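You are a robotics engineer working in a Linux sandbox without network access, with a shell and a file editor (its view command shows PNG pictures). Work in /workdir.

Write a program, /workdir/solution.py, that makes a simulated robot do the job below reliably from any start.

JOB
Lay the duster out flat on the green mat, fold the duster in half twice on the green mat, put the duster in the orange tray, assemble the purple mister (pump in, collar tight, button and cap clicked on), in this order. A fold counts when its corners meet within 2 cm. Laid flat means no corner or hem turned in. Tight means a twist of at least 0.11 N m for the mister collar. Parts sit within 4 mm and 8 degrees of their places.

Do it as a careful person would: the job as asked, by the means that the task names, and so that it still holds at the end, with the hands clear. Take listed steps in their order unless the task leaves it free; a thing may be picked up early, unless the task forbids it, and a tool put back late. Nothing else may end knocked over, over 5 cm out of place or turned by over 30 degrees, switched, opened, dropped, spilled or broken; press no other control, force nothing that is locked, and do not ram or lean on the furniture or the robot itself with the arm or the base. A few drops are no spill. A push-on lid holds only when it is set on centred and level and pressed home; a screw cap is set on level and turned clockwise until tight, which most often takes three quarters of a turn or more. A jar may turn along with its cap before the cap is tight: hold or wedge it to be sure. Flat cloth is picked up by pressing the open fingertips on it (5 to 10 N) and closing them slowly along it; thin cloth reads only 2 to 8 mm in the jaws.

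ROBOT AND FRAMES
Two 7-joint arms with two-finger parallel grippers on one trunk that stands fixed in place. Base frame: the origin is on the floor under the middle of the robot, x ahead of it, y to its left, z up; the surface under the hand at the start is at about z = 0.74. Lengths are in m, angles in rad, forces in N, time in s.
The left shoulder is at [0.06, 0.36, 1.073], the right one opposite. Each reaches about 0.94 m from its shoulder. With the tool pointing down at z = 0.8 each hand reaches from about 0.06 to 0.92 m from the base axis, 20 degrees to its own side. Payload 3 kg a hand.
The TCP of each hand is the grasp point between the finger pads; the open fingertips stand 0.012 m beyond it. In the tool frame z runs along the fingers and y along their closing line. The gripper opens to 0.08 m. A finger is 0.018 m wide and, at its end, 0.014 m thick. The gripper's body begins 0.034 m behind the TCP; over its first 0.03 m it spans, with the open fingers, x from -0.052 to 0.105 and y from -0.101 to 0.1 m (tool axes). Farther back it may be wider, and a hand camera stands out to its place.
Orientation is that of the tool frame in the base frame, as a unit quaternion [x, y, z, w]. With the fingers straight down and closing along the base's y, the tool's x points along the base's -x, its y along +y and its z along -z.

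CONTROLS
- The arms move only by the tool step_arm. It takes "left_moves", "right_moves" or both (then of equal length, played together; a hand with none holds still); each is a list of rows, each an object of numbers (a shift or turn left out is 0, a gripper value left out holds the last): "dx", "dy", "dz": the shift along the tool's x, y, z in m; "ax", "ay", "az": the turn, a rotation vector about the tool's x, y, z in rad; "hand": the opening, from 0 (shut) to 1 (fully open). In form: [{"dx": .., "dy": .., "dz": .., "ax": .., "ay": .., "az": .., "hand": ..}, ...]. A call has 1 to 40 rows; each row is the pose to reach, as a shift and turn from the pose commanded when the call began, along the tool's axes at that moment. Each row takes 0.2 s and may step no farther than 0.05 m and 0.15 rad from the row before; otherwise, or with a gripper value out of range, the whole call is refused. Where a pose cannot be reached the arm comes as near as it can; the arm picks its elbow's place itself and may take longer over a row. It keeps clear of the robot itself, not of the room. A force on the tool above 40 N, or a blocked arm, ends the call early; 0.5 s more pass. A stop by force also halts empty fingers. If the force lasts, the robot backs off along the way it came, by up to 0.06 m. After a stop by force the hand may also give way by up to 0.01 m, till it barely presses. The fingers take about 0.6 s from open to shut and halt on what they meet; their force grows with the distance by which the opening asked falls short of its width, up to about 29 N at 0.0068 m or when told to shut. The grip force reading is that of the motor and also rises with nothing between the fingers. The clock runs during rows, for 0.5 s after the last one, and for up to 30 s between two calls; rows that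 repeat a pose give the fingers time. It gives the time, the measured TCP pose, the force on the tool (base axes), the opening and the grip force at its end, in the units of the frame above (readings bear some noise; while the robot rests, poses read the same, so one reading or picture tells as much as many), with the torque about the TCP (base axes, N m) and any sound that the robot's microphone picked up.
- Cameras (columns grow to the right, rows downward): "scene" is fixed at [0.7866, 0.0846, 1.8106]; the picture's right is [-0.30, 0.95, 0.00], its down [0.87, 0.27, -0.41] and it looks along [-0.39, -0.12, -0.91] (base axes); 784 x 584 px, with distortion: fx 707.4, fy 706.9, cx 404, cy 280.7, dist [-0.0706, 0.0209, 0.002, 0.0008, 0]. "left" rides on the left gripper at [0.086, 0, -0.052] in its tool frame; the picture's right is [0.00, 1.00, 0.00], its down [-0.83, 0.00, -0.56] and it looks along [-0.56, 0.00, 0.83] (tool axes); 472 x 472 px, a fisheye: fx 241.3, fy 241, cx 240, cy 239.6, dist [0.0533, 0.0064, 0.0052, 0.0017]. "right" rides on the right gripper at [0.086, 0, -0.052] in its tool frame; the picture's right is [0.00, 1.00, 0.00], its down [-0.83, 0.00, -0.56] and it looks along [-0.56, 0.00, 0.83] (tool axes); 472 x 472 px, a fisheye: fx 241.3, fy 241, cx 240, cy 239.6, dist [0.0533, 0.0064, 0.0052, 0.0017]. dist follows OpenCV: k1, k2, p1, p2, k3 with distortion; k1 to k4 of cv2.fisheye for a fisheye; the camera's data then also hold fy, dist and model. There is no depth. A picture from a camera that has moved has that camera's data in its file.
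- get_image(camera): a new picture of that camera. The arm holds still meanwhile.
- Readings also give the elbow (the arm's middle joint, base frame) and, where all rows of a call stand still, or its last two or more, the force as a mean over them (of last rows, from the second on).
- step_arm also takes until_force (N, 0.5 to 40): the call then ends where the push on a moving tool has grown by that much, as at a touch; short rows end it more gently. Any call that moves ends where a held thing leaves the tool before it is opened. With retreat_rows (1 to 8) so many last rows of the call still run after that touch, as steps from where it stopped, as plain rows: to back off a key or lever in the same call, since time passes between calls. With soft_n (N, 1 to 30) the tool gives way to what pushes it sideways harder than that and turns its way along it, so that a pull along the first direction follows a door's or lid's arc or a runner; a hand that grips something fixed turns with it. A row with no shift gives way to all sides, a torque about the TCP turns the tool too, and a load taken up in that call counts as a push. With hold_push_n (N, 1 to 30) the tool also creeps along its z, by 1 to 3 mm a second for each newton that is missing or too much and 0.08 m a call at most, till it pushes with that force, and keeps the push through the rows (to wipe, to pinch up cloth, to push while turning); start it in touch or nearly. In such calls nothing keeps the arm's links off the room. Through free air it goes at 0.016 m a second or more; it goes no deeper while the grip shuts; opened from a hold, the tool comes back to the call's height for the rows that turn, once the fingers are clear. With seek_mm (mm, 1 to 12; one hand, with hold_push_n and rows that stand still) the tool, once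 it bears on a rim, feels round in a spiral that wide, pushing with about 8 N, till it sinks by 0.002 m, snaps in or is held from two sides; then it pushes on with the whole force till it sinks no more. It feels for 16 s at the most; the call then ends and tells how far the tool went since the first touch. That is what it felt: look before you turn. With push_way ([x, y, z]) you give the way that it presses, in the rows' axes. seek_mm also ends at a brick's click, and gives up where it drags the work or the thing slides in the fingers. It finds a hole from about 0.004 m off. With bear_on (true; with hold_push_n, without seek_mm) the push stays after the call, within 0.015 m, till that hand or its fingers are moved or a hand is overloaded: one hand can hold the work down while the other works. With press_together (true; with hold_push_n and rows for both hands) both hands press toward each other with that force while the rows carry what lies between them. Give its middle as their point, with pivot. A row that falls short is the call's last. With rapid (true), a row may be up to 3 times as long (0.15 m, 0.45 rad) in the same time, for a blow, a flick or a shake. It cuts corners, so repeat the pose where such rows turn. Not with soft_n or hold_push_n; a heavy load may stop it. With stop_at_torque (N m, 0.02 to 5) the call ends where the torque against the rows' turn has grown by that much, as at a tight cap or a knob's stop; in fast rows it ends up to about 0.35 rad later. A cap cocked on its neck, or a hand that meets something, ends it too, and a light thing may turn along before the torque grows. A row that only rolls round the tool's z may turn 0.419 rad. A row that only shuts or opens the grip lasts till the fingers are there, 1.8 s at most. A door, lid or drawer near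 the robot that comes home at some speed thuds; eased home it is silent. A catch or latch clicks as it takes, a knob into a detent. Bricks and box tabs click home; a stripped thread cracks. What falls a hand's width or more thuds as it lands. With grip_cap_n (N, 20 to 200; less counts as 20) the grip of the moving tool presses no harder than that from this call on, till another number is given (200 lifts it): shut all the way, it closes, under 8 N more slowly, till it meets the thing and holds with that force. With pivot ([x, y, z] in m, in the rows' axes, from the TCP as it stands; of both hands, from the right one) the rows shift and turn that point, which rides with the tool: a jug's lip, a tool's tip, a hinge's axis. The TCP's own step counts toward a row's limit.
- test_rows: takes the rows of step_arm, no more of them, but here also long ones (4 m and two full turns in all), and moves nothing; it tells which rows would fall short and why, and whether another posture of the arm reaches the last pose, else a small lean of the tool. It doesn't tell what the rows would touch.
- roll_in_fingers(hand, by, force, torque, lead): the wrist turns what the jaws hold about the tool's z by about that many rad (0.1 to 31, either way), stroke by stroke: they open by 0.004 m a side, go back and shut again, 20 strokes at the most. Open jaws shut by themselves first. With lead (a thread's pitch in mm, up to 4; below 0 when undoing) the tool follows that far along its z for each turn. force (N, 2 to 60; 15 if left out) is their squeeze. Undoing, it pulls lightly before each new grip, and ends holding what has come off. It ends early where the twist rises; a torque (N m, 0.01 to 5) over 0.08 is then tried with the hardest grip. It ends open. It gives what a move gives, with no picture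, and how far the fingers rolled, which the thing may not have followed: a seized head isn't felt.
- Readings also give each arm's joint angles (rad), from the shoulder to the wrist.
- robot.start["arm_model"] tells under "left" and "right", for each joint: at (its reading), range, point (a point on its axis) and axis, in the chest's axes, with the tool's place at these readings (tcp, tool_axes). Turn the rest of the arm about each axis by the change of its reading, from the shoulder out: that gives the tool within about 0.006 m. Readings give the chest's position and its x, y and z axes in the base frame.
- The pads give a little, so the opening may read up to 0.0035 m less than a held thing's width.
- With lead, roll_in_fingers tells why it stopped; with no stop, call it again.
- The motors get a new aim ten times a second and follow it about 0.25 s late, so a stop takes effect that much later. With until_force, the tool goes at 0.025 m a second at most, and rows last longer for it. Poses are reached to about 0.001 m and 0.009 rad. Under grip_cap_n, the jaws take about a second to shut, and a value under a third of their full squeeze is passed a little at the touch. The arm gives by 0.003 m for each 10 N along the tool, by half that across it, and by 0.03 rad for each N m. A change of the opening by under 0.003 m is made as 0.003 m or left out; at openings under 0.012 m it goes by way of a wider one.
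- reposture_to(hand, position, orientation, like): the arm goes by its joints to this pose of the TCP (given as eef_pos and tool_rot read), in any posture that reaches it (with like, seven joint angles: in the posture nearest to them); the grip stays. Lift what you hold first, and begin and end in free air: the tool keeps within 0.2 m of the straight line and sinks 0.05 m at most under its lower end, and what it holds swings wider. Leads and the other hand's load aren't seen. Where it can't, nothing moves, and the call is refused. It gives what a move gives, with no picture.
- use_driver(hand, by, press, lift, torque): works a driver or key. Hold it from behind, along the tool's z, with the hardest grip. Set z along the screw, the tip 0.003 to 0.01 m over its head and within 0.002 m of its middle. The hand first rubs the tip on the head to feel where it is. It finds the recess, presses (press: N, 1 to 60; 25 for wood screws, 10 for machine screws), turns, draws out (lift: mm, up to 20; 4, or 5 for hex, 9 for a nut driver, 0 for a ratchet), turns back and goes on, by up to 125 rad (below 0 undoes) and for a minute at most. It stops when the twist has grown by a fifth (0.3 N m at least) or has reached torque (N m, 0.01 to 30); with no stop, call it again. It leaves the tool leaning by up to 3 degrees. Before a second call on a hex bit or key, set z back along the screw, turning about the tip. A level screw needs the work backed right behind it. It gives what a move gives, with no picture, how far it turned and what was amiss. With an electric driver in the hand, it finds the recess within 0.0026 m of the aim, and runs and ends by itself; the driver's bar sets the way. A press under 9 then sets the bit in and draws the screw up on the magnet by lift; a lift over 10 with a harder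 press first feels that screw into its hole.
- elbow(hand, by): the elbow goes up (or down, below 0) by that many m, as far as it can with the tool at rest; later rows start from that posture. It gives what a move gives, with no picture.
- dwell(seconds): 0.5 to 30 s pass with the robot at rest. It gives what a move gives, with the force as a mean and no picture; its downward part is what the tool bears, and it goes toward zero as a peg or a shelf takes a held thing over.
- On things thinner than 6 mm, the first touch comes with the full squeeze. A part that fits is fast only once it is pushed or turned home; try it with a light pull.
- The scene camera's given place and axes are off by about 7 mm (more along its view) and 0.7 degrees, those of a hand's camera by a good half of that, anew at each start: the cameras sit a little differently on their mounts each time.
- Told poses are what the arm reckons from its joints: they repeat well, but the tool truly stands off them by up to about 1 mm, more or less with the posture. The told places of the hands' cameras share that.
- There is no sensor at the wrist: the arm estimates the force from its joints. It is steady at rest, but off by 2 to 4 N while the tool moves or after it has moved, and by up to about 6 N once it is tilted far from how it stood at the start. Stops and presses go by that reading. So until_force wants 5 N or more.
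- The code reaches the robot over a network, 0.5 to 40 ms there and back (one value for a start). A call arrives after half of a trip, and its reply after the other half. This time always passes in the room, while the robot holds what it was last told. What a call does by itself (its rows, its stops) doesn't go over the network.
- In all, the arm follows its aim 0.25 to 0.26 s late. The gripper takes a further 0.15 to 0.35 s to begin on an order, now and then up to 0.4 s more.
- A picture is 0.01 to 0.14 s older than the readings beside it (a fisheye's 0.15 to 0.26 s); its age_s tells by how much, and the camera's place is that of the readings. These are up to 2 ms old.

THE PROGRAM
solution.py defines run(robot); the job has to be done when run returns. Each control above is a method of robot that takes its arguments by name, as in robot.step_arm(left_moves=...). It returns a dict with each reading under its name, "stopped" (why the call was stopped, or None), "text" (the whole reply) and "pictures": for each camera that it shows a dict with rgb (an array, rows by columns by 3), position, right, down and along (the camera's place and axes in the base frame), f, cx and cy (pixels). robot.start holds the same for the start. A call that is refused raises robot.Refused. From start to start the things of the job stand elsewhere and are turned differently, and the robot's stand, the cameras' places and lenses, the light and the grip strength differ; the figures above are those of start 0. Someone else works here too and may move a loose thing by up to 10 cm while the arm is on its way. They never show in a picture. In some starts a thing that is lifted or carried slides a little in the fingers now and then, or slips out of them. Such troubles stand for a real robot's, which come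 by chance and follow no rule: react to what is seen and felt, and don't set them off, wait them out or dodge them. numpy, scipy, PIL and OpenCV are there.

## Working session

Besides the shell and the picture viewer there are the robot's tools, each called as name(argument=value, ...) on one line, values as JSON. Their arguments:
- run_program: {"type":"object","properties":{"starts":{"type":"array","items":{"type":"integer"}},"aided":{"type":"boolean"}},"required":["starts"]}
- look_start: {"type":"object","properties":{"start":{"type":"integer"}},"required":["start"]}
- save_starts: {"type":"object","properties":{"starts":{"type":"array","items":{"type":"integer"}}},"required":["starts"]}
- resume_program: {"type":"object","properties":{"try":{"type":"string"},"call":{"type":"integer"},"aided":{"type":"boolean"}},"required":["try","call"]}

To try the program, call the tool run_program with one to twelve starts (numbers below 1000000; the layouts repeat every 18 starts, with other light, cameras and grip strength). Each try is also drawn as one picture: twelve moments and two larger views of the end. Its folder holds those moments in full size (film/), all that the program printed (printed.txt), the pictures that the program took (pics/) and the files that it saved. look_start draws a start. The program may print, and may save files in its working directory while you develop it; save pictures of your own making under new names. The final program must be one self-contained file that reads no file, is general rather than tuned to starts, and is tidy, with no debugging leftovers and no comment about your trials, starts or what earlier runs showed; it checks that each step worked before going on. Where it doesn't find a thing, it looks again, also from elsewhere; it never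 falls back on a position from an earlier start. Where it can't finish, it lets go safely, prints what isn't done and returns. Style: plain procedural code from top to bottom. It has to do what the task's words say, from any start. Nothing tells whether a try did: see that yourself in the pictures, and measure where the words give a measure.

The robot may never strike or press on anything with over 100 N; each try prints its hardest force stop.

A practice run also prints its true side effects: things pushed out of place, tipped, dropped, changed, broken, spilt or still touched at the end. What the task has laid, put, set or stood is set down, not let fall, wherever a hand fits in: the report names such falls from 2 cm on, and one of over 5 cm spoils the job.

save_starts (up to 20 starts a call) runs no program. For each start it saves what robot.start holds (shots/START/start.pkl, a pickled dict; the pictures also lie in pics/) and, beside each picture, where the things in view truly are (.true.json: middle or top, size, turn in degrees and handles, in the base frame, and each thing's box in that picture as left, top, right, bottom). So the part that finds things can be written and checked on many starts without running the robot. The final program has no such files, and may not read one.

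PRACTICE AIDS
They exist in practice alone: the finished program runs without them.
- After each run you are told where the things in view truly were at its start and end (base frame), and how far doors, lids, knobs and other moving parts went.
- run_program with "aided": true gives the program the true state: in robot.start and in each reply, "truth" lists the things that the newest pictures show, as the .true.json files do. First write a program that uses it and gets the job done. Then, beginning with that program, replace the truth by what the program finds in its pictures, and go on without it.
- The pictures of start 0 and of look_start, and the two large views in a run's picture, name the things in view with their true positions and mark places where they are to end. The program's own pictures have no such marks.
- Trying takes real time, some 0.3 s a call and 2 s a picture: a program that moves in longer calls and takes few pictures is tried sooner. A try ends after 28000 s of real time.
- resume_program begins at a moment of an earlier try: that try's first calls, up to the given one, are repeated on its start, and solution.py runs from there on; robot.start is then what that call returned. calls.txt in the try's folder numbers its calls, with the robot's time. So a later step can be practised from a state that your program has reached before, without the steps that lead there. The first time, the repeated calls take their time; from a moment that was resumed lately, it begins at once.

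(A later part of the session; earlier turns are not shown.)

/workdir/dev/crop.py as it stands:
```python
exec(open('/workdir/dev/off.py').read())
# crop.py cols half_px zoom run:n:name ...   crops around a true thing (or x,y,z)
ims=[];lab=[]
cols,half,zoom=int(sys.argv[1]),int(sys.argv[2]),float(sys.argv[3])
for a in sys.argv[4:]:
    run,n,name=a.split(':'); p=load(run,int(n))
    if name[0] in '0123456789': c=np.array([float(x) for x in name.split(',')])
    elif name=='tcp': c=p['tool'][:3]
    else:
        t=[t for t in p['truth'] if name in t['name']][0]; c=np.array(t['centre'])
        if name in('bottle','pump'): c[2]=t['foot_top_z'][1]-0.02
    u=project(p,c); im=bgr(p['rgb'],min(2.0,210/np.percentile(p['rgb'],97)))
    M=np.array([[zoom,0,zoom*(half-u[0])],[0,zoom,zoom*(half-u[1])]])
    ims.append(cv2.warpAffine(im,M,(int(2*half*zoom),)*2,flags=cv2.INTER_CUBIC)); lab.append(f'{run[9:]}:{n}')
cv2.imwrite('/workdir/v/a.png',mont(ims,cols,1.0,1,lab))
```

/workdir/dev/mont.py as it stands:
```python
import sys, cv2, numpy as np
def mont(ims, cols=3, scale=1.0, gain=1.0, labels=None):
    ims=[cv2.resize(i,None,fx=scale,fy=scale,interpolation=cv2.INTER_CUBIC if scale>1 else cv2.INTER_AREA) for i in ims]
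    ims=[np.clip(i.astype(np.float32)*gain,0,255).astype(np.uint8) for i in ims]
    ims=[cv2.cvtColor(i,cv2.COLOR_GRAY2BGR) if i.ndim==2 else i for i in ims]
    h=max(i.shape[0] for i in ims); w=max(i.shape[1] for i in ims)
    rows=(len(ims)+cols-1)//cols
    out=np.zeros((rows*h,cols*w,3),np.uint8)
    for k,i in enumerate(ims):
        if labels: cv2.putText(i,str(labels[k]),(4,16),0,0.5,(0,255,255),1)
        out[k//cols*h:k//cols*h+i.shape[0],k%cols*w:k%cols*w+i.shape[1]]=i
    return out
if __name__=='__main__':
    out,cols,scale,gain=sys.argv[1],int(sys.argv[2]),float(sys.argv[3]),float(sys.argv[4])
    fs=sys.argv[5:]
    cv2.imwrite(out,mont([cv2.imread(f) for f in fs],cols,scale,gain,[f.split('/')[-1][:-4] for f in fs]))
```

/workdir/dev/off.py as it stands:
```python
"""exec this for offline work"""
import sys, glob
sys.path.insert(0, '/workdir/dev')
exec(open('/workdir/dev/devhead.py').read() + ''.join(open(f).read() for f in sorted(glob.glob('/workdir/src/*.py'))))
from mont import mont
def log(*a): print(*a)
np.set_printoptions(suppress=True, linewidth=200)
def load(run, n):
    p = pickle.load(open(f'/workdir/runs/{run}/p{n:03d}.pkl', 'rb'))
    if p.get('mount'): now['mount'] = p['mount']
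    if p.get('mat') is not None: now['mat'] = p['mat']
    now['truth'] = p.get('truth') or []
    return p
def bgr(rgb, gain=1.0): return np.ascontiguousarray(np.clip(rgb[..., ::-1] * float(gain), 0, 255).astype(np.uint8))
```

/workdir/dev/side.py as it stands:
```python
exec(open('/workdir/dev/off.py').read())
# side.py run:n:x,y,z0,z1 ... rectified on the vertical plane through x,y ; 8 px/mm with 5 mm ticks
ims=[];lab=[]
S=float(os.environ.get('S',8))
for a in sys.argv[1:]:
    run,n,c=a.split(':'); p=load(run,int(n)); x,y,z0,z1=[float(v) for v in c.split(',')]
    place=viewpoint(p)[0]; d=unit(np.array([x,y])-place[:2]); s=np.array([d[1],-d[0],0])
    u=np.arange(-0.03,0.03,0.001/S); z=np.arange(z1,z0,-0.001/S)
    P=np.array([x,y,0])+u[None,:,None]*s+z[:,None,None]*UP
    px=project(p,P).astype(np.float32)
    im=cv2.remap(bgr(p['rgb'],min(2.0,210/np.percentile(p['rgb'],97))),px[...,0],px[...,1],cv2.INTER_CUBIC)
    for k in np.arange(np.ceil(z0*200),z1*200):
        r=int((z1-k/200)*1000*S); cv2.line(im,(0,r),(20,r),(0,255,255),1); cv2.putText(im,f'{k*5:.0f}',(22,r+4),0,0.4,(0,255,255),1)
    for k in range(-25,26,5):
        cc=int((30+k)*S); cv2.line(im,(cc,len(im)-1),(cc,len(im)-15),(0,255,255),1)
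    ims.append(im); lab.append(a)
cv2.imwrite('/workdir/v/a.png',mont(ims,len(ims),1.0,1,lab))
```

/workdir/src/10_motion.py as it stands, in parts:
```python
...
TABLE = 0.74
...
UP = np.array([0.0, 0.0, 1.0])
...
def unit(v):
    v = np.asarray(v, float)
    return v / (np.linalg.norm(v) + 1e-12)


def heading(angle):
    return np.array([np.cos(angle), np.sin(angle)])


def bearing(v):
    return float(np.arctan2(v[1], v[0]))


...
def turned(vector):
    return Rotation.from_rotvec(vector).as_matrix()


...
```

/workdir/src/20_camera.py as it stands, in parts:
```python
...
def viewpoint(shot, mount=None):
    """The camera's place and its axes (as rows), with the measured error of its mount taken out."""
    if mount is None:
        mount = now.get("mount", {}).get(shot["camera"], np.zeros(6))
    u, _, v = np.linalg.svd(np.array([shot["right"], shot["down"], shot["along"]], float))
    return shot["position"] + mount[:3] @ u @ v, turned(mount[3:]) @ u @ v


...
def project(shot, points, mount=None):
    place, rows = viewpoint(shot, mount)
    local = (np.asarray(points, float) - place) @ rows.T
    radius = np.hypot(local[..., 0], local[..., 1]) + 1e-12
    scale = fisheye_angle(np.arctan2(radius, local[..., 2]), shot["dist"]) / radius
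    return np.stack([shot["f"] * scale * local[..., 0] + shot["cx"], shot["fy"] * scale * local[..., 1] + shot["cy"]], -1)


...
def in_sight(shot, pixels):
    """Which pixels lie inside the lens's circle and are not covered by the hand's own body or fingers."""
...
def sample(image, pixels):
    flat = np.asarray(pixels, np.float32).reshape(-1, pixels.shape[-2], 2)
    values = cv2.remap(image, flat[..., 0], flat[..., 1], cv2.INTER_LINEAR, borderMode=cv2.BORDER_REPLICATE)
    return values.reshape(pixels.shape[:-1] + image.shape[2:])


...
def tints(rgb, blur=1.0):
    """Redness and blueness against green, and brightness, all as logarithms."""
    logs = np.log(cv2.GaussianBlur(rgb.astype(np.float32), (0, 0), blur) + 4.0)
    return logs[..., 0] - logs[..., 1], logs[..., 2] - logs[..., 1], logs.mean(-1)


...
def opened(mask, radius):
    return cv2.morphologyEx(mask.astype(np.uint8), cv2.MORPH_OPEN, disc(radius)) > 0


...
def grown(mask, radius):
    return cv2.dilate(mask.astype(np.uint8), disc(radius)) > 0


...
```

View /workdir/v/a.png

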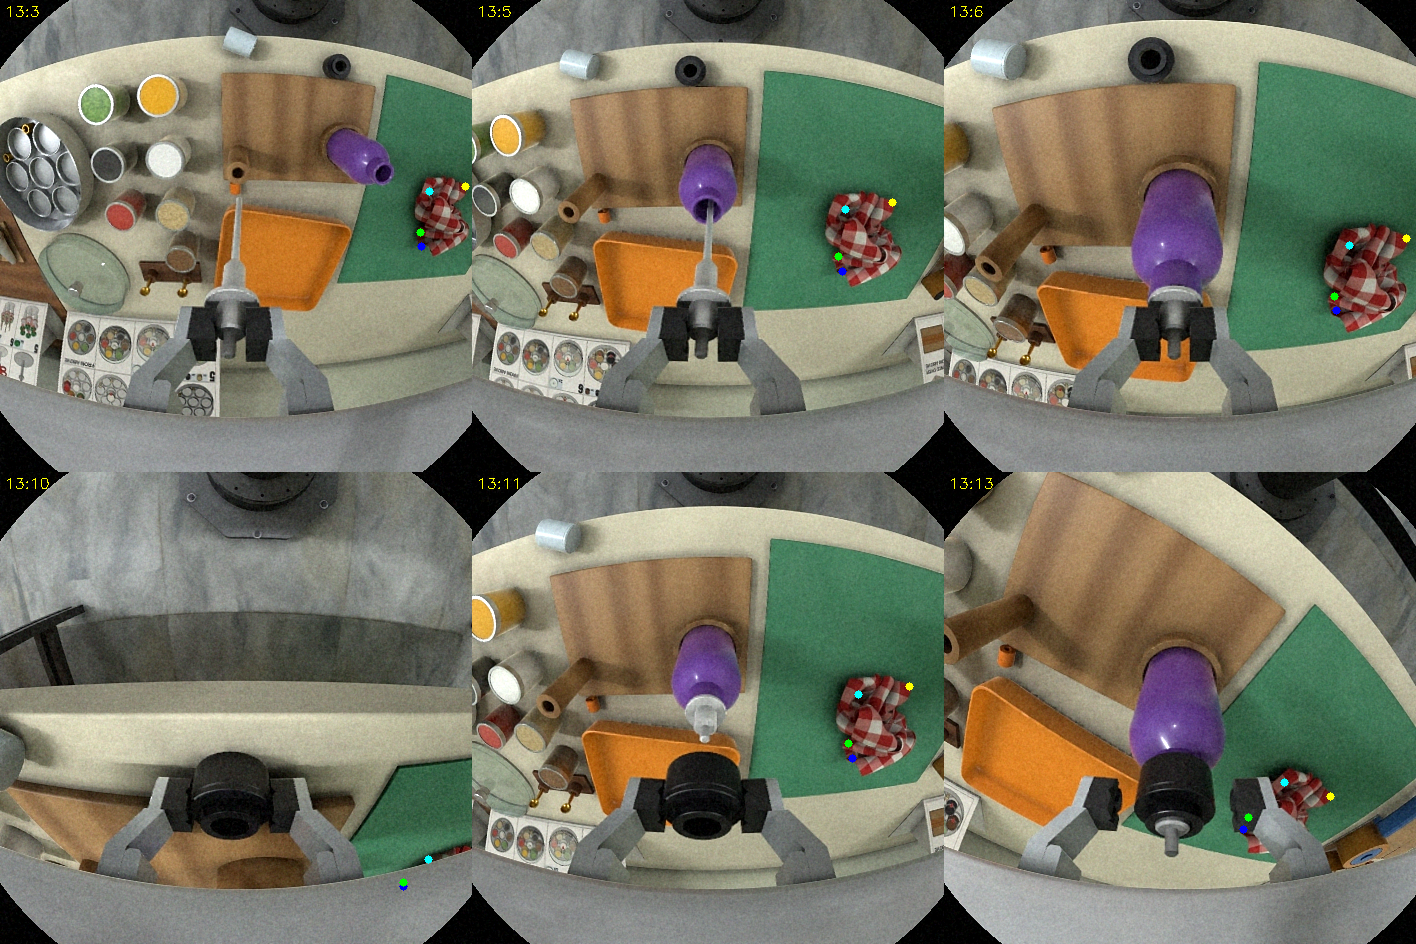

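```bash
cd /workdir; cat > dev/t4.py <<'E'
exec(open('/workdir/dev/off.py').read())
for s in (2,4,6,9,11,13,15,16,17):
    p=load(f'008_start{s}',9); T={t['name']:t for n in (9,10,11,12) for t in load(f'008_start{s}',n)['truth']}
    b=np.array(T['mister bottle']['centre'])
    if s==2: print([ (load(f'008_start{s}',n)['position']-b*[1,1,0]).round(3) for n in (9,10,11,12)])
    p=load(f'008_start{s}',9); t=np.stack(tints(p['rgb'],0.7),-1)
    def at(P): return sample(t,project(p,np.array(P,float)[None,None]))[0,0]
    def st(name,dz=0,dx=0): return at(np.array(T[name]['centre'])+[dx,0,dz]) if name in T else np.zeros(3)
    tab=at([b[0]-0.12,b[1]-0.04-(0.06 if s in (2,) else 0),0.74])
    f=lambda v:' '.join('%5.2f'%x for x in v)
    white=t[450:465,200:280].mean((0,1))
    print(s,'tab',f(tab),'|bot',f(st('mister bottle',0.02)),'|col',f(st('mister collar',0.005,0.011)),'|but',f(st('spray button')),'|cap',f(st('mister cap')),'|pump',f(st('mister pump',0.048)),'|wood',f(at(b*[1,1,0]+[-0.02,-0.07,0.748])),'|wh',f(white))
E
python3 dev/t4.py
```

```text
[array([-0.04, -0.08,  1.06]), array([-0.101,  0.001,  1.021]), array([-0.081, -0.19 ,  1.019]), array([ 0.08 , -0.069,  1.02 ])]
2 tab -0.00 -0.11  4.70 |bot  0.51  0.91  3.89 |col -0.01  0.02  3.37 |but  0.57 -0.91  4.16 |cap -0.12  0.05  4.80 |pump -0.05 -0.01  4.64 |wood  0.21 -0.34  4.21 |wh -0.04  0.03  4.79
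4 tab  0.01 -0.14  4.66 |bot  0.50  0.84  3.92 |col -0.02  0.01  2.99 |but  0.60 -0.96  4.08 |cap -0.10  0.03  4.84 |pump -0.03 -0.04  4.74 |wood  0.24 -0.37  4.16 |wh -0.03  0.01  4.80
6 tab  0.02 -0.10  4.75 |bot  0.47  0.86  3.97 |col -0.02  0.05  3.62 |but  0.60 -0.87  4.15 |cap -0.09  0.08  4.77 |pump -0.00  0.00  4.69 |wood  0.23 -0.32  4.26 |wh -0.03  0.05  4.84
9 tab -0.07 -0.08  4.62 |bot  0.35  0.85  3.87 |col -0.17  0.12  3.10 |but  0.53 -0.91  4.05 |cap -0.18  0.09  4.76 |pump -0.11  0.04  4.64 |wood  0.16 -0.30  4.13 |wh -0.11  0.07  4.66
11 tab -0.00 -0.12  4.84 |bot  0.47  0.84  4.08 |col -0.01  0.02  3.33 |but  0.57 -0.78  4.32 |cap -0.22  0.02  2.56 |pump -0.04 -0.02  4.77 |wood  0.22 -0.34  4.33 |wh -0.04  0.02  4.78
13 tab  0.02 -0.12  4.57 |bot  0.52  0.84  3.98 |col  0.01  0.06  3.24 |but  0.62 -0.90  3.99 |cap -0.09  0.02  4.85 |pump -0.02 -0.05  4.70 |wood  0.24 -0.38  4.17 |wh -0.02  0.00  4.77
15 tab -0.02 -0.07  4.87 |bot  0.40  0.85  4.18 |col -0.05  0.08  3.63 |but  0.54 -0.85  4.09 |cap -0.13  0.09  4.93 |pump -0.05  0.03  4.73 |wood  0.18 -0.31  4.39 |wh -0.07  0.06  4.96
16 tab -0.09 -0.10  4.82 |bot  0.37  0.85  4.16 |col -0.17  0.05  3.36 |but  0.49 -0.89  4.28 |cap -0.19  0.05  4.92 |pump -0.12 -0.01  4.77 |wood  0.12 -0.32  4.29 |wh -0.13  0.05  4.94
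17 tab  0.04 -0.19  4.76 |bot  0.55  0.81  4.10 |col  0.04  0.01  3.58 |but  0.60 -0.72  4.39 |cap -0.06 -0.01  4.88 |pump  0.03 -0.06  4.78 |wood  0.28 -0.44  4.24 |wh  0.01 -0.03  4.87
```

```bash
cd /workdir; python3 dev/side.py 038_start13:11:0.4906,-0.0379,0.90,0.975 038_start13:13:0.4907,-0.038,0.84,0.915 037_start13:10:0.49,-0.038,0.735,0.81
```

```text
(no output)
```

View /workdir/v/a.png

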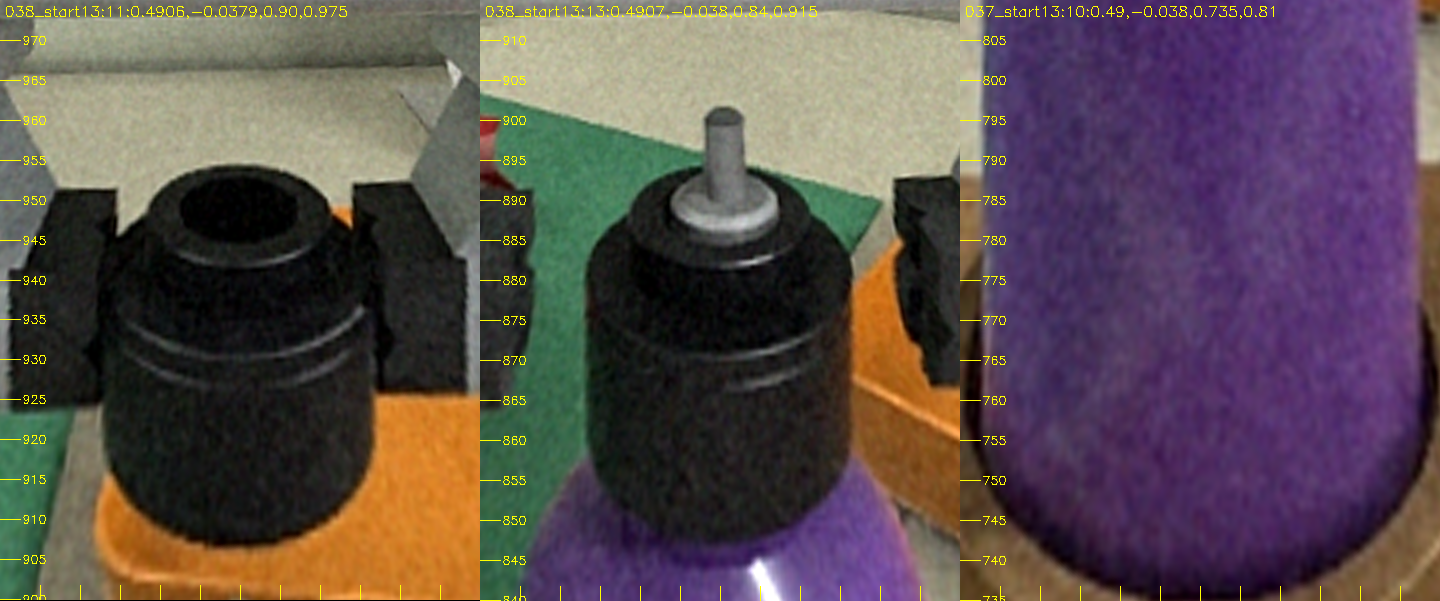

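```bash
cd /workdir; cat > src/60_mister_see.py <<'E'

# ---------------------------------------------------------------- seeing the mister
# A part is [x, y, z, ux, uy, uz]: the middle of its lower (open) end and the way along its axis.
# Its shape is a list of convex solids, each a list of rings (radius, height).

SHAPE = {"bottle": [[(0.0265, 0.014), (0.026, 0.084), (0.024, 0.092), (0.0185, 0.101), (0.0125, 0.107)], [(0.012, 0.105), (0.012, 0.125)]],
         "pump": [[(0.0055, 0.087), (0.0055, 0.113)], [(0.012, 0.113), (0.012, 0.115)], [(0.0065, 0.115), (0.0065, 0.128)],
                  [(0.0025, 0.128), (0.0025, 0.138)], [(0.002, 0.0), (0.002, 0.087)]],
         "collar": [[(0.016, 0.0), (0.016, 0.0185)], [(0.0108, 0.0185), (0.0108, 0.025)]],
         "button": [[(0.008, 0.0), (0.008, 0.017)]],
         "cap": [[(0.0145, 0.0), (0.0145, 0.035)]]}


def colours(shot):
    """Masks of the picture's colours, with the hand's own white body for reference."""
    if "masks" not in shot:
        red, blue, light = (tint - np.median(tint[-24:-4, 200:272]) for tint in tints(shot["rgb"], 0.8))
        cool, pale = blue - red, (red > -0.3) & (blue < 0.25)
        brightest = light + np.maximum(np.maximum(red, blue), 0.0) - (red + blue) / 3
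        shot["masks"] = {"bottle": (blue > 0.28) & (red > 0.1), "button": (cool < -1.05) & (red > 0.4),
                         "pump": pale & (cool > -0.115) & (light > -0.9), "cap": pale & (cool > -0.05) & (light > -0.7),
                         "collar": (brightest < -0.85) & (np.abs(cool) < 0.45),
                         "table": (np.abs(cool + 0.2) < 0.1) & (np.abs(red - 0.04) < 0.08) & (light > -0.8),
                         "wood": (np.abs(cool + 0.63) < 0.2) & (np.abs(red - 0.27) < 0.1) & (light < -0.25),
                         "mat": (red < -0.3) & (blue > red)}
        shot["light"] = light
    return shot["masks"]
E
cat > dev/t5.py <<'E'
exec(open('/workdir/dev/off.py').read())
C={'table':(200,220,220),'wood':(60,100,140),'mat':(0,110,0),'pump':(255,255,255),'cap':(255,150,0),'collar':(0,0,255),'button':(0,160,255),'bottle':(200,0,160)}
ims=[];lab=[]
for a in sys.argv[1:]:
    run,ns=a.split(':')
    for n in ns.split(','):
        p=load(run,int(n)); m=colours(p); im=np.zeros(p['rgb'].shape,np.uint8)
        for k,c in C.items(): im[m[k]]=c
        ims.append(im[40:400]); lab.append(a)
cv2.imwrite('/workdir/v/a.png',mont(ims,3,1.0,1,lab))
E
python3 dev/t5.py 008_start2:10 008_start6:9 008_start9:11 008_start11:11 008_start15:12 008_start17:10 008_start16:11 008_start4:11 038_start13:11
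```

```text
(no output)
```

View /workdir/v/a.png

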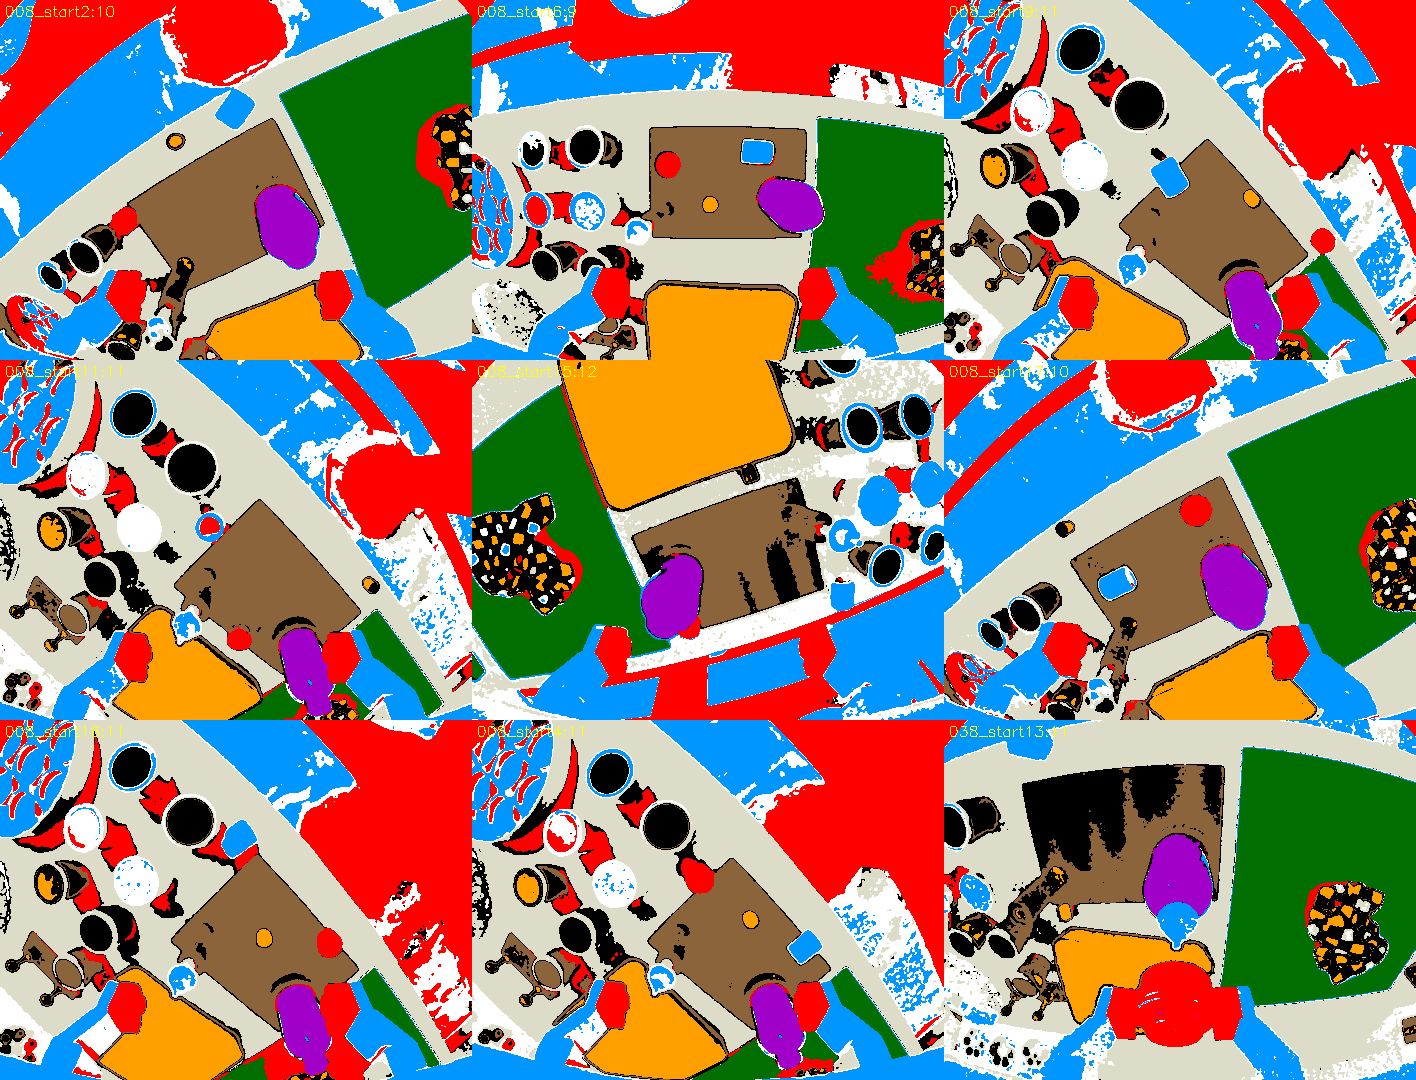

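```bash
cd /workdir; python3 dev/crop.py 8 30 3 008_start2:9:collar 008_start2:10:collar 008_start2:11:collar 008_start4:9:collar 008_start4:11:collar 008_start4:12:collar 008_start9:11:collar 008_start17:10:collar 008_start2:9:cap 008_start2:10:cap 008_start2:11:cap 008_start15:9:cap 008_start15:10:cap 008_start15:12:cap 008_start11:9:cap 008_start11:11:cap 008_start15:9:button 008_start15:12:button 008_start13:9:button 008_start13:10:button 008_start13:12:button 008_start17:10:button 008_start11:11:button 008_start6:9:button
```

```text
(no output)
```

View /workdir/v/a.png

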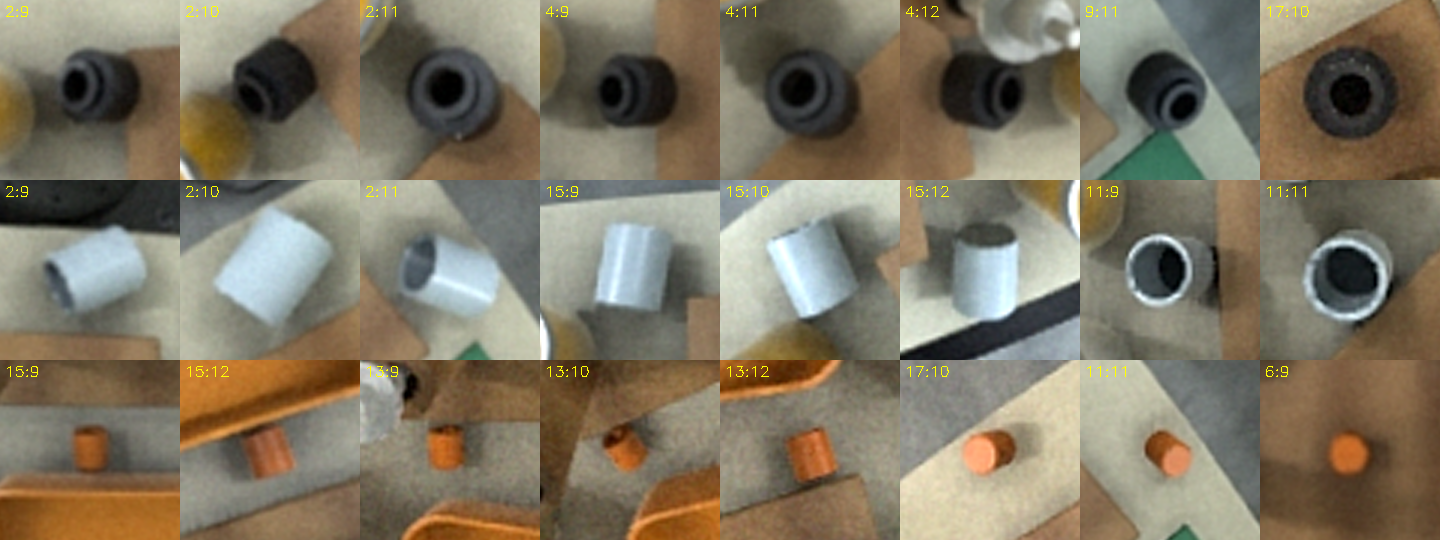

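```bash
cd /workdir; cat > src/60_mister_see.py <<'E'

# ---------------------------------------------------------------- seeing the mister
# A part is [x, y, z, ux, uy, uz]: the middle of its head and the way along its axis, away from its open end.
# Its shape is a list of convex solids, each a list of rings (radius, height over that middle).

SHAPE = {"bottle": [[(0.0265, -0.111), (0.026, -0.041), (0.024, -0.033), (0.0185, -0.024), (0.0125, -0.018)], [(0.012, -0.02), (0.012, 0.0)]],
         "pump": [[(0.0055, -0.034), (0.0055, -0.008)], [(0.012, -0.008), (0.012, -0.006)], [(0.0065, -0.006), (0.0065, 0.007)],
                  [(0.0025, 0.007), (0.0025, 0.017)], [(0.002, -0.121), (0.002, -0.034)]],
         "collar": [[(0.016, -0.0095), (0.016, 0.009)], [(0.0108, 0.009), (0.0108, 0.0155)]],
         "button": [[(0.008, -0.0085), (0.008, 0.0085)]],
         "cap": [[(0.0145, -0.0175), (0.0145, 0.0175)]]}
BOARD_TOP, BOTTLE_TOP, PUMP_IN_HOLDER = 0.748, 0.873, 0.869


def ramp(values, low, high):
    return np.clip((values - low) / (high - low), 0.0, 1.0)


def likeness(shot):
    """For each kind of thing, how much each pixel has its colour. The table's cream is the reference."""
    if "likeness" not in shot:
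        logs = np.stack(tints(shot["rgb"], 0.7))
        red, blue, light = logs - np.median(logs[:, -24:-4, 200:272], (1, 2))[:, None, None]
        cream = (np.abs(blue - red + 0.2) < 0.13) & (np.abs(red - 0.04) < 0.1) & (light > -0.4)
        reference = np.median(logs[:, cream], 1) if cream.sum() > 3000 else np.median(logs[:, -24:-4, 200:272], (1, 2)) + [0.04, -0.15, 0.0]
        red, blue, light = logs - reference[:, None, None]
        cool, brightest = blue - red, light + np.maximum(np.maximum(red, blue), 0.0) - (red + blue) / 3
        pale = ramp(red, -0.42, -0.27) * ramp(blue, 0.55, 0.4) * ramp(light, -1.25, -0.95)
        shot["likeness"] = {"bottle": ramp(blue, 0.2, 0.75) * ramp(red, 0.0, 0.15), "button": ramp(cool, -0.5, -1.0) * ramp(red, 0.25, 0.42),
                            "pump": pale * ramp(cool, 0.02, 0.13), "cap": pale * ramp(cool, 0.04, 0.22), "collar": ramp(brightest, -0.45, -1.1),
                            "table": (cool > -0.17) & (cool < 0.09) & (np.abs(red) < 0.1) & (light > -0.95),
                            "wood": (np.abs(cool + 0.45) < 0.22) & (np.abs(red - 0.22) < 0.11) & (light < -0.1),
                            "mat": (red < -0.3) & (cool > 0.2), "light": light}
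    return shot["likeness"]


def solid_points(solid, part):
    side = unit(np.cross(part[3:], [0.6, 0.5, 0.4] if abs(part[3:] @ [0.6, 0.5, 0.4]) < 0.8 else UP))
    circle = heading(np.linspace(0.0, 2 * np.pi, 28, endpoint=False)).T @ [side, np.cross(part[3:], side)]
    return np.concatenate([part[:3] + radius * circle + height * part[3:] for radius, height in solid])


def part_points(kind, part):
    return np.concatenate([solid_points(solid, part) for solid in SHAPE[kind]])


def silhouette(shot, kind, part):
    """Points of the part that lie on its outline in the picture, and the outline's normals there."""
    hulls = []
    for solid in SHAPE[kind]:
        points = solid_points(solid, part)
        pixels = project(shot, points)
        corners = cv2.convexHull(pixels.astype(np.float32), returnPoints=False)[:, 0]
        hulls.append((points[np.r_[corners, corners[0]]], pixels[np.r_[corners, corners[0]]]))
    found = []
    for points, pixels in hulls:
        run = np.r_[0.0, np.cumsum(np.linalg.norm(np.diff(pixels, axis=0), axis=1))]
        stops = np.arange(0.0, run[-1], max(2.5, run[-1] / 60))
        edge = np.diff(pixels, axis=0)[np.searchsorted(run, stops, "right") - 1]
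        marks = np.stack([np.interp(stops, run, points[:, k]) for k in range(3)], 1)
        rows = np.c_[marks, edge[:, ::-1] * [1, -1] / (np.linalg.norm(edge, axis=1, keepdims=True) + 1e-9)]
        found += [row for row, pixel in zip(rows, project(shot, marks).tolist())
                  if all(other is pixels or cv2.pointPolygonTest(other.astype(np.float32), pixel, True) < -1.0 for _, other in hulls)]
    found = np.reshape(found, (-1, 5))
    return found[:, :3], found[:, 3:]


def edges_near(shot, kind, part, reach):
    """For each point of the outline that is in sight: the point, its normal, the pixel where the part's colour ends, and how sharply."""
    points, normals = silhouette(shot, kind, part)
    pixels = project(shot, points)
    seen = in_sight(shot, pixels)
    if seen.sum() < 4:
        return points[:0], normals[:0], pixels[:0], np.zeros(0)
    points, normals, pixels = points[seen], normals[seen], pixels[seen]
    steps = np.arange(-reach - 1.25, reach + 1.26, 0.25)
    profile = sample(likeness(shot)[kind].astype(np.float32), pixels[:, None] + steps[None, :, None] * normals[:, None])
    fall, steps = profile[:, :-10] - profile[:, 10:], steps[5:-5]
    best = np.argmax(fall - 0.15 * np.abs(steps) / reach, 1)
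    peak = fall[np.arange(len(best)), best]
    weights = np.maximum(fall - 0.6 * peak[:, None], 1e-6) * (np.abs(steps - steps[best][:, None]) < 1.6)
    return points, normals, pixels + ((weights @ steps) / weights.sum(1))[:, None] * normals, np.maximum(peak, 0.0)


def fit_part(shots, kind, guess, leeway=(0.02, 0.02, 0.005, 0.5), reaches=(6, 4, 2.5, 1.5)):
    """Fit the shape's outline to the pictures. Leeway is how far x, y, z and the axis may differ from the guess.
    Returns the part and the share of its outline that the pictures bear out."""
    def misses(change):
        shift, spin = change[:3], turned(change[3:6])
        parts = [(part[:3] + shift - guess[:3]) / leeway[:3], (spin @ part[3:] - guess[3:]) / leeway[3], [change[3:6] @ part[3:] / 0.01, change[6] / 0.1]]
        for shot, (points, normals, pixels, sharpness) in zip(shots, edges):
            moved = project(shot, part[:3] + shift + (points - part[:3]) @ spin.T)
            parts.append((((pixels - moved) * normals).sum(1) - change[6]) * ramp(sharpness, 0.15, 0.6) / 0.6)
        return np.concatenate(parts)

    part = guess
    for reach in reaches:
        edges = [edges_near(shot, kind, part, reach) for shot in shots]
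        change = least_squares(misses, np.zeros(7), loss="cauchy", x_scale=[0.001] * 3 + [0.05] * 3 + [0.5], max_nfev=6).x
        part = np.r_[part[:3] + change[:3], turned(change[3:6]) @ part[3:]]
    sharpness = np.concatenate([edges_near(shot, kind, part, 0.5)[3] for shot in shots])
    return part, float(ramp(sharpness, 0.1, 0.6).mean()) if len(sharpness) > 10 else 0.0


def table_mask(shots, places):
    """Which of these places are on the table."""
    votes = sum(sample((likeness(shot)["table"] | likeness(shot)["mat"]).astype(np.uint8), pixels) * in_sight(shot, pixels)
                for shot in shots for pixels in [project(shot, np.dstack([places, np.full(places.shape[:2], TABLE)]))])
    cells = np.argwhere(opened(votes >= min(2, len(shots)), 2))[:, ::-1]
    return cv2.fillConvexPoly(np.zeros(places.shape[:2], np.uint8), cv2.convexHull(cells.astype(np.int32)), 1) > 0


def likely_spots(shots, kind, centre, z):
    """Where the pictures agree on a spot of the part's colour and size on this level; the likeliest first."""
    line = np.arange(-0.32, 0.32, 0.003)
    places = np.stack(np.meshgrid(centre[0] + line, centre[1] + line, indexing="ij"), -1)
    total, count = 0.0, 0.0
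    for shot in shots:
        pixels = project(shot, np.dstack([places, np.full(places.shape[:2], z)]))
        seen = in_sight(shot, pixels)
        total, count = total + seen * sample(likeness(shot)[kind].astype(np.float32), pixels), count + seen
    size = max(ring[0] for solid in SHAPE[kind] for ring in solid) / 0.003
    mean = total / np.maximum(count, min(2, len(shots)))
    response = ndimage.gaussian_filter(mean, 0.55 * size) - ndimage.gaussian_filter(mean, 1.6 * size)
    response *= grown(table_mask(shots, places), 1)
    peaks = np.argwhere((response == ndimage.maximum_filter(response, int(3 * size))) & (response > 0.12))
    return [np.r_[places[i, j], z] for i, j in sorted(peaks, key=lambda cell: -response[tuple(cell)])[:4]]


def hollowness(shots, kind, part, end):
    """How much darker the middle of this end (1: the closed one, -1: the open one) is than its rim, and how squarely it is seen."""
    (radius, height), total, weight = SHAPE[kind][0][-1], 0.0, 0.0
    for shot in shots:
        sight = viewpoint(shot)[0] - part[:3]
        rim, middle = (project(shot, solid_points([(share * radius, end * height)], part)) for share in (0.86, 0.25))
        facing = end * unit(sight) @ part[3:]
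        if facing > 0.15 and in_sight(shot, middle).all():
            light = likeness(shot)["light"].astype(np.float32)
            share = (facing / np.linalg.norm(sight)) ** 2
            total, weight = total + share * (np.median(sample(light, rim)) - sample(light, middle).mean()), weight + share
    return total / (weight + 1e-9), weight


def right_way_round(shots, kind, part):
    if kind not in ("button", "cap"):
        return part
    (top, top_weight), (bottom, bottom_weight) = (hollowness(shots, kind, part, end) for end in (1, -1))
    log("HOLLOW", kind, np.round([top, top_weight, bottom, bottom_weight], 2))  #dev
    return part * [1, 1, 1, -1, -1, -1] if (top - 0.15) * top_weight > (bottom - 0.15) * bottom_weight else part


def find_part(shots, kind, centre):
    """The best fit among the likely spots and the ways that the part can stand or lie; None if the pictures don't bear it out."""
    lying = [np.r_[heading(angle), 0.0] for angle in np.arange(0.0, np.pi if kind in ("button", "cap") else 2 * np.pi, np.pi / 4)]
    if kind == "bottle":
        guesses = [np.r_[spot[:2], BOTTLE_TOP, UP] for spot in likely_spots(shots, kind, centre, 0.83)[:1]]
    elif kind == "pump":
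        guesses = [np.r_[spot, UP] for spot in likely_spots(shots, kind, centre, PUMP_IN_HOLDER - 0.003)]
    else:
        level = TABLE + 0.003 + SHAPE[kind][0][0][0]
        guesses = [np.r_[spot, way] for spot in likely_spots(shots, kind, centre, level) for way in [UP] + lying]
    rough = sorted((fit_part(shots, kind, guess, reaches=(7, 4, 2)) for guess in guesses), key=lambda fit: -fit[1])
    fits = [fit_part(shots, kind, part, reaches=(3, 2, 1.5)) for part, _ in rough[:3]]
    part, share = max(fits, key=lambda fit: fit[1], default=(None, 0.0))
    log("FOUND", kind, None if part is None else part.round(4), [round(f[1], 2) for f in fits], [round(f[1], 2) for f in rough[:8]])  #dev
    return right_way_round(shots, kind, part) if share > 0.45 else None
E
cat > dev/t6.py <<'E'
exec(open('/workdir/dev/off.py').read())
NAME={'bottle':'mister bottle','pump':'mister pump','collar':'mister collar','button':'spray button','cap':'mister cap'}
OFF={'bottle':0.0625,'pump':0.052,'collar':-0.003,'button':0,'cap':0}
L=[]
def log(*a): L.append(a)
for s in [int(a) for a in sys.argv[1:]]:
    shots=[load(f'008_start{s}',n) for n in (9,10,11,12)]; T={t['name']:t for p in shots for t in p['truth']}
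    if not shots[0].get('mount'): print('no mount')
    b=np.array(T['mister bottle']['centre'])
    for kind in SHAPE:
        L.clear(); t0=time.time(); part=find_part(shots,kind,b[:2]+[0,-0.07]); t=T[NAME[kind]]
        if part is None: print(s,kind,'NONE',L); continue
        err=(part[:3]-OFF[kind]*part[3:]-t['centre'])*1000
        print(s,kind,err.round(1),'tilt %.0f/%d az %.0f/%d'%(np.degrees(np.arccos(part[5])),t['tilt'],np.degrees(bearing(part[3:])),t['yaw']),L[0][3][0],L[0][4][:7],L[1][2] if len(L)>1 else '','%.1fs'%(time.time()-t0))
E
python3 dev/t6.py 2 4 11 13 15
```

```text
2 bottle [-0.   1.  -0.1] tilt 0/0 az 5/-90 0.61 [0.61]  0.2s
2 pump NONE [('FOUND', 'pump', array([ 0.5076, -0.2854,  0.8674,  0.0217,  0.0438,  0.9988]), [0.39, 0.19, 0.2], [0.4, 0.2, 0.19, 0.12])]
2 collar [-0.6  1.5 -3.8] tilt 26/21 az -89/-159 0.66 [0.65, 0.58, 0.55, 0.55, 0.49, 0.49, 0.49]  1.8s
2 button [248.  318.3   0.1] tilt 133/0 az 75/92 0.82 [0.84, 0.79, 0.77, 0.73, 0.66, 0.58, 0.48] [ 0.28 14.19  0.    0.  ] 0.9s
2 cap [0.2 1.4 1.1] tilt 93/90 az 117/116 0.92 [0.92, 0.92, 0.74, 0.34, 0.32, 0.3, 0.29] [0.   0.   0.39 7.36] 1.0sTraceback (most recent call last):
  File "/workdir/dev/t6.py", line 11, in <module>
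    L.clear(); t0=time.time(); part=find_part(shots,kind,b[:2]+[0,-0.07]); t=T[NAME[kind]]
                                    ~~~~~~~~~^^^^^^^^^^^^^^^^^^^^^^^^^^^^
  File "<string>", line 1195, in find_part
  File "<string>", line 1195, in <genexpr>
  File "<string>", line 1131, in fit_part
  File "<string>", line 1103, in edges_near
  File "<string>", line 1092, in silhouette
IndexError: index 32 is out of bounds for axis 0 with size 32
```

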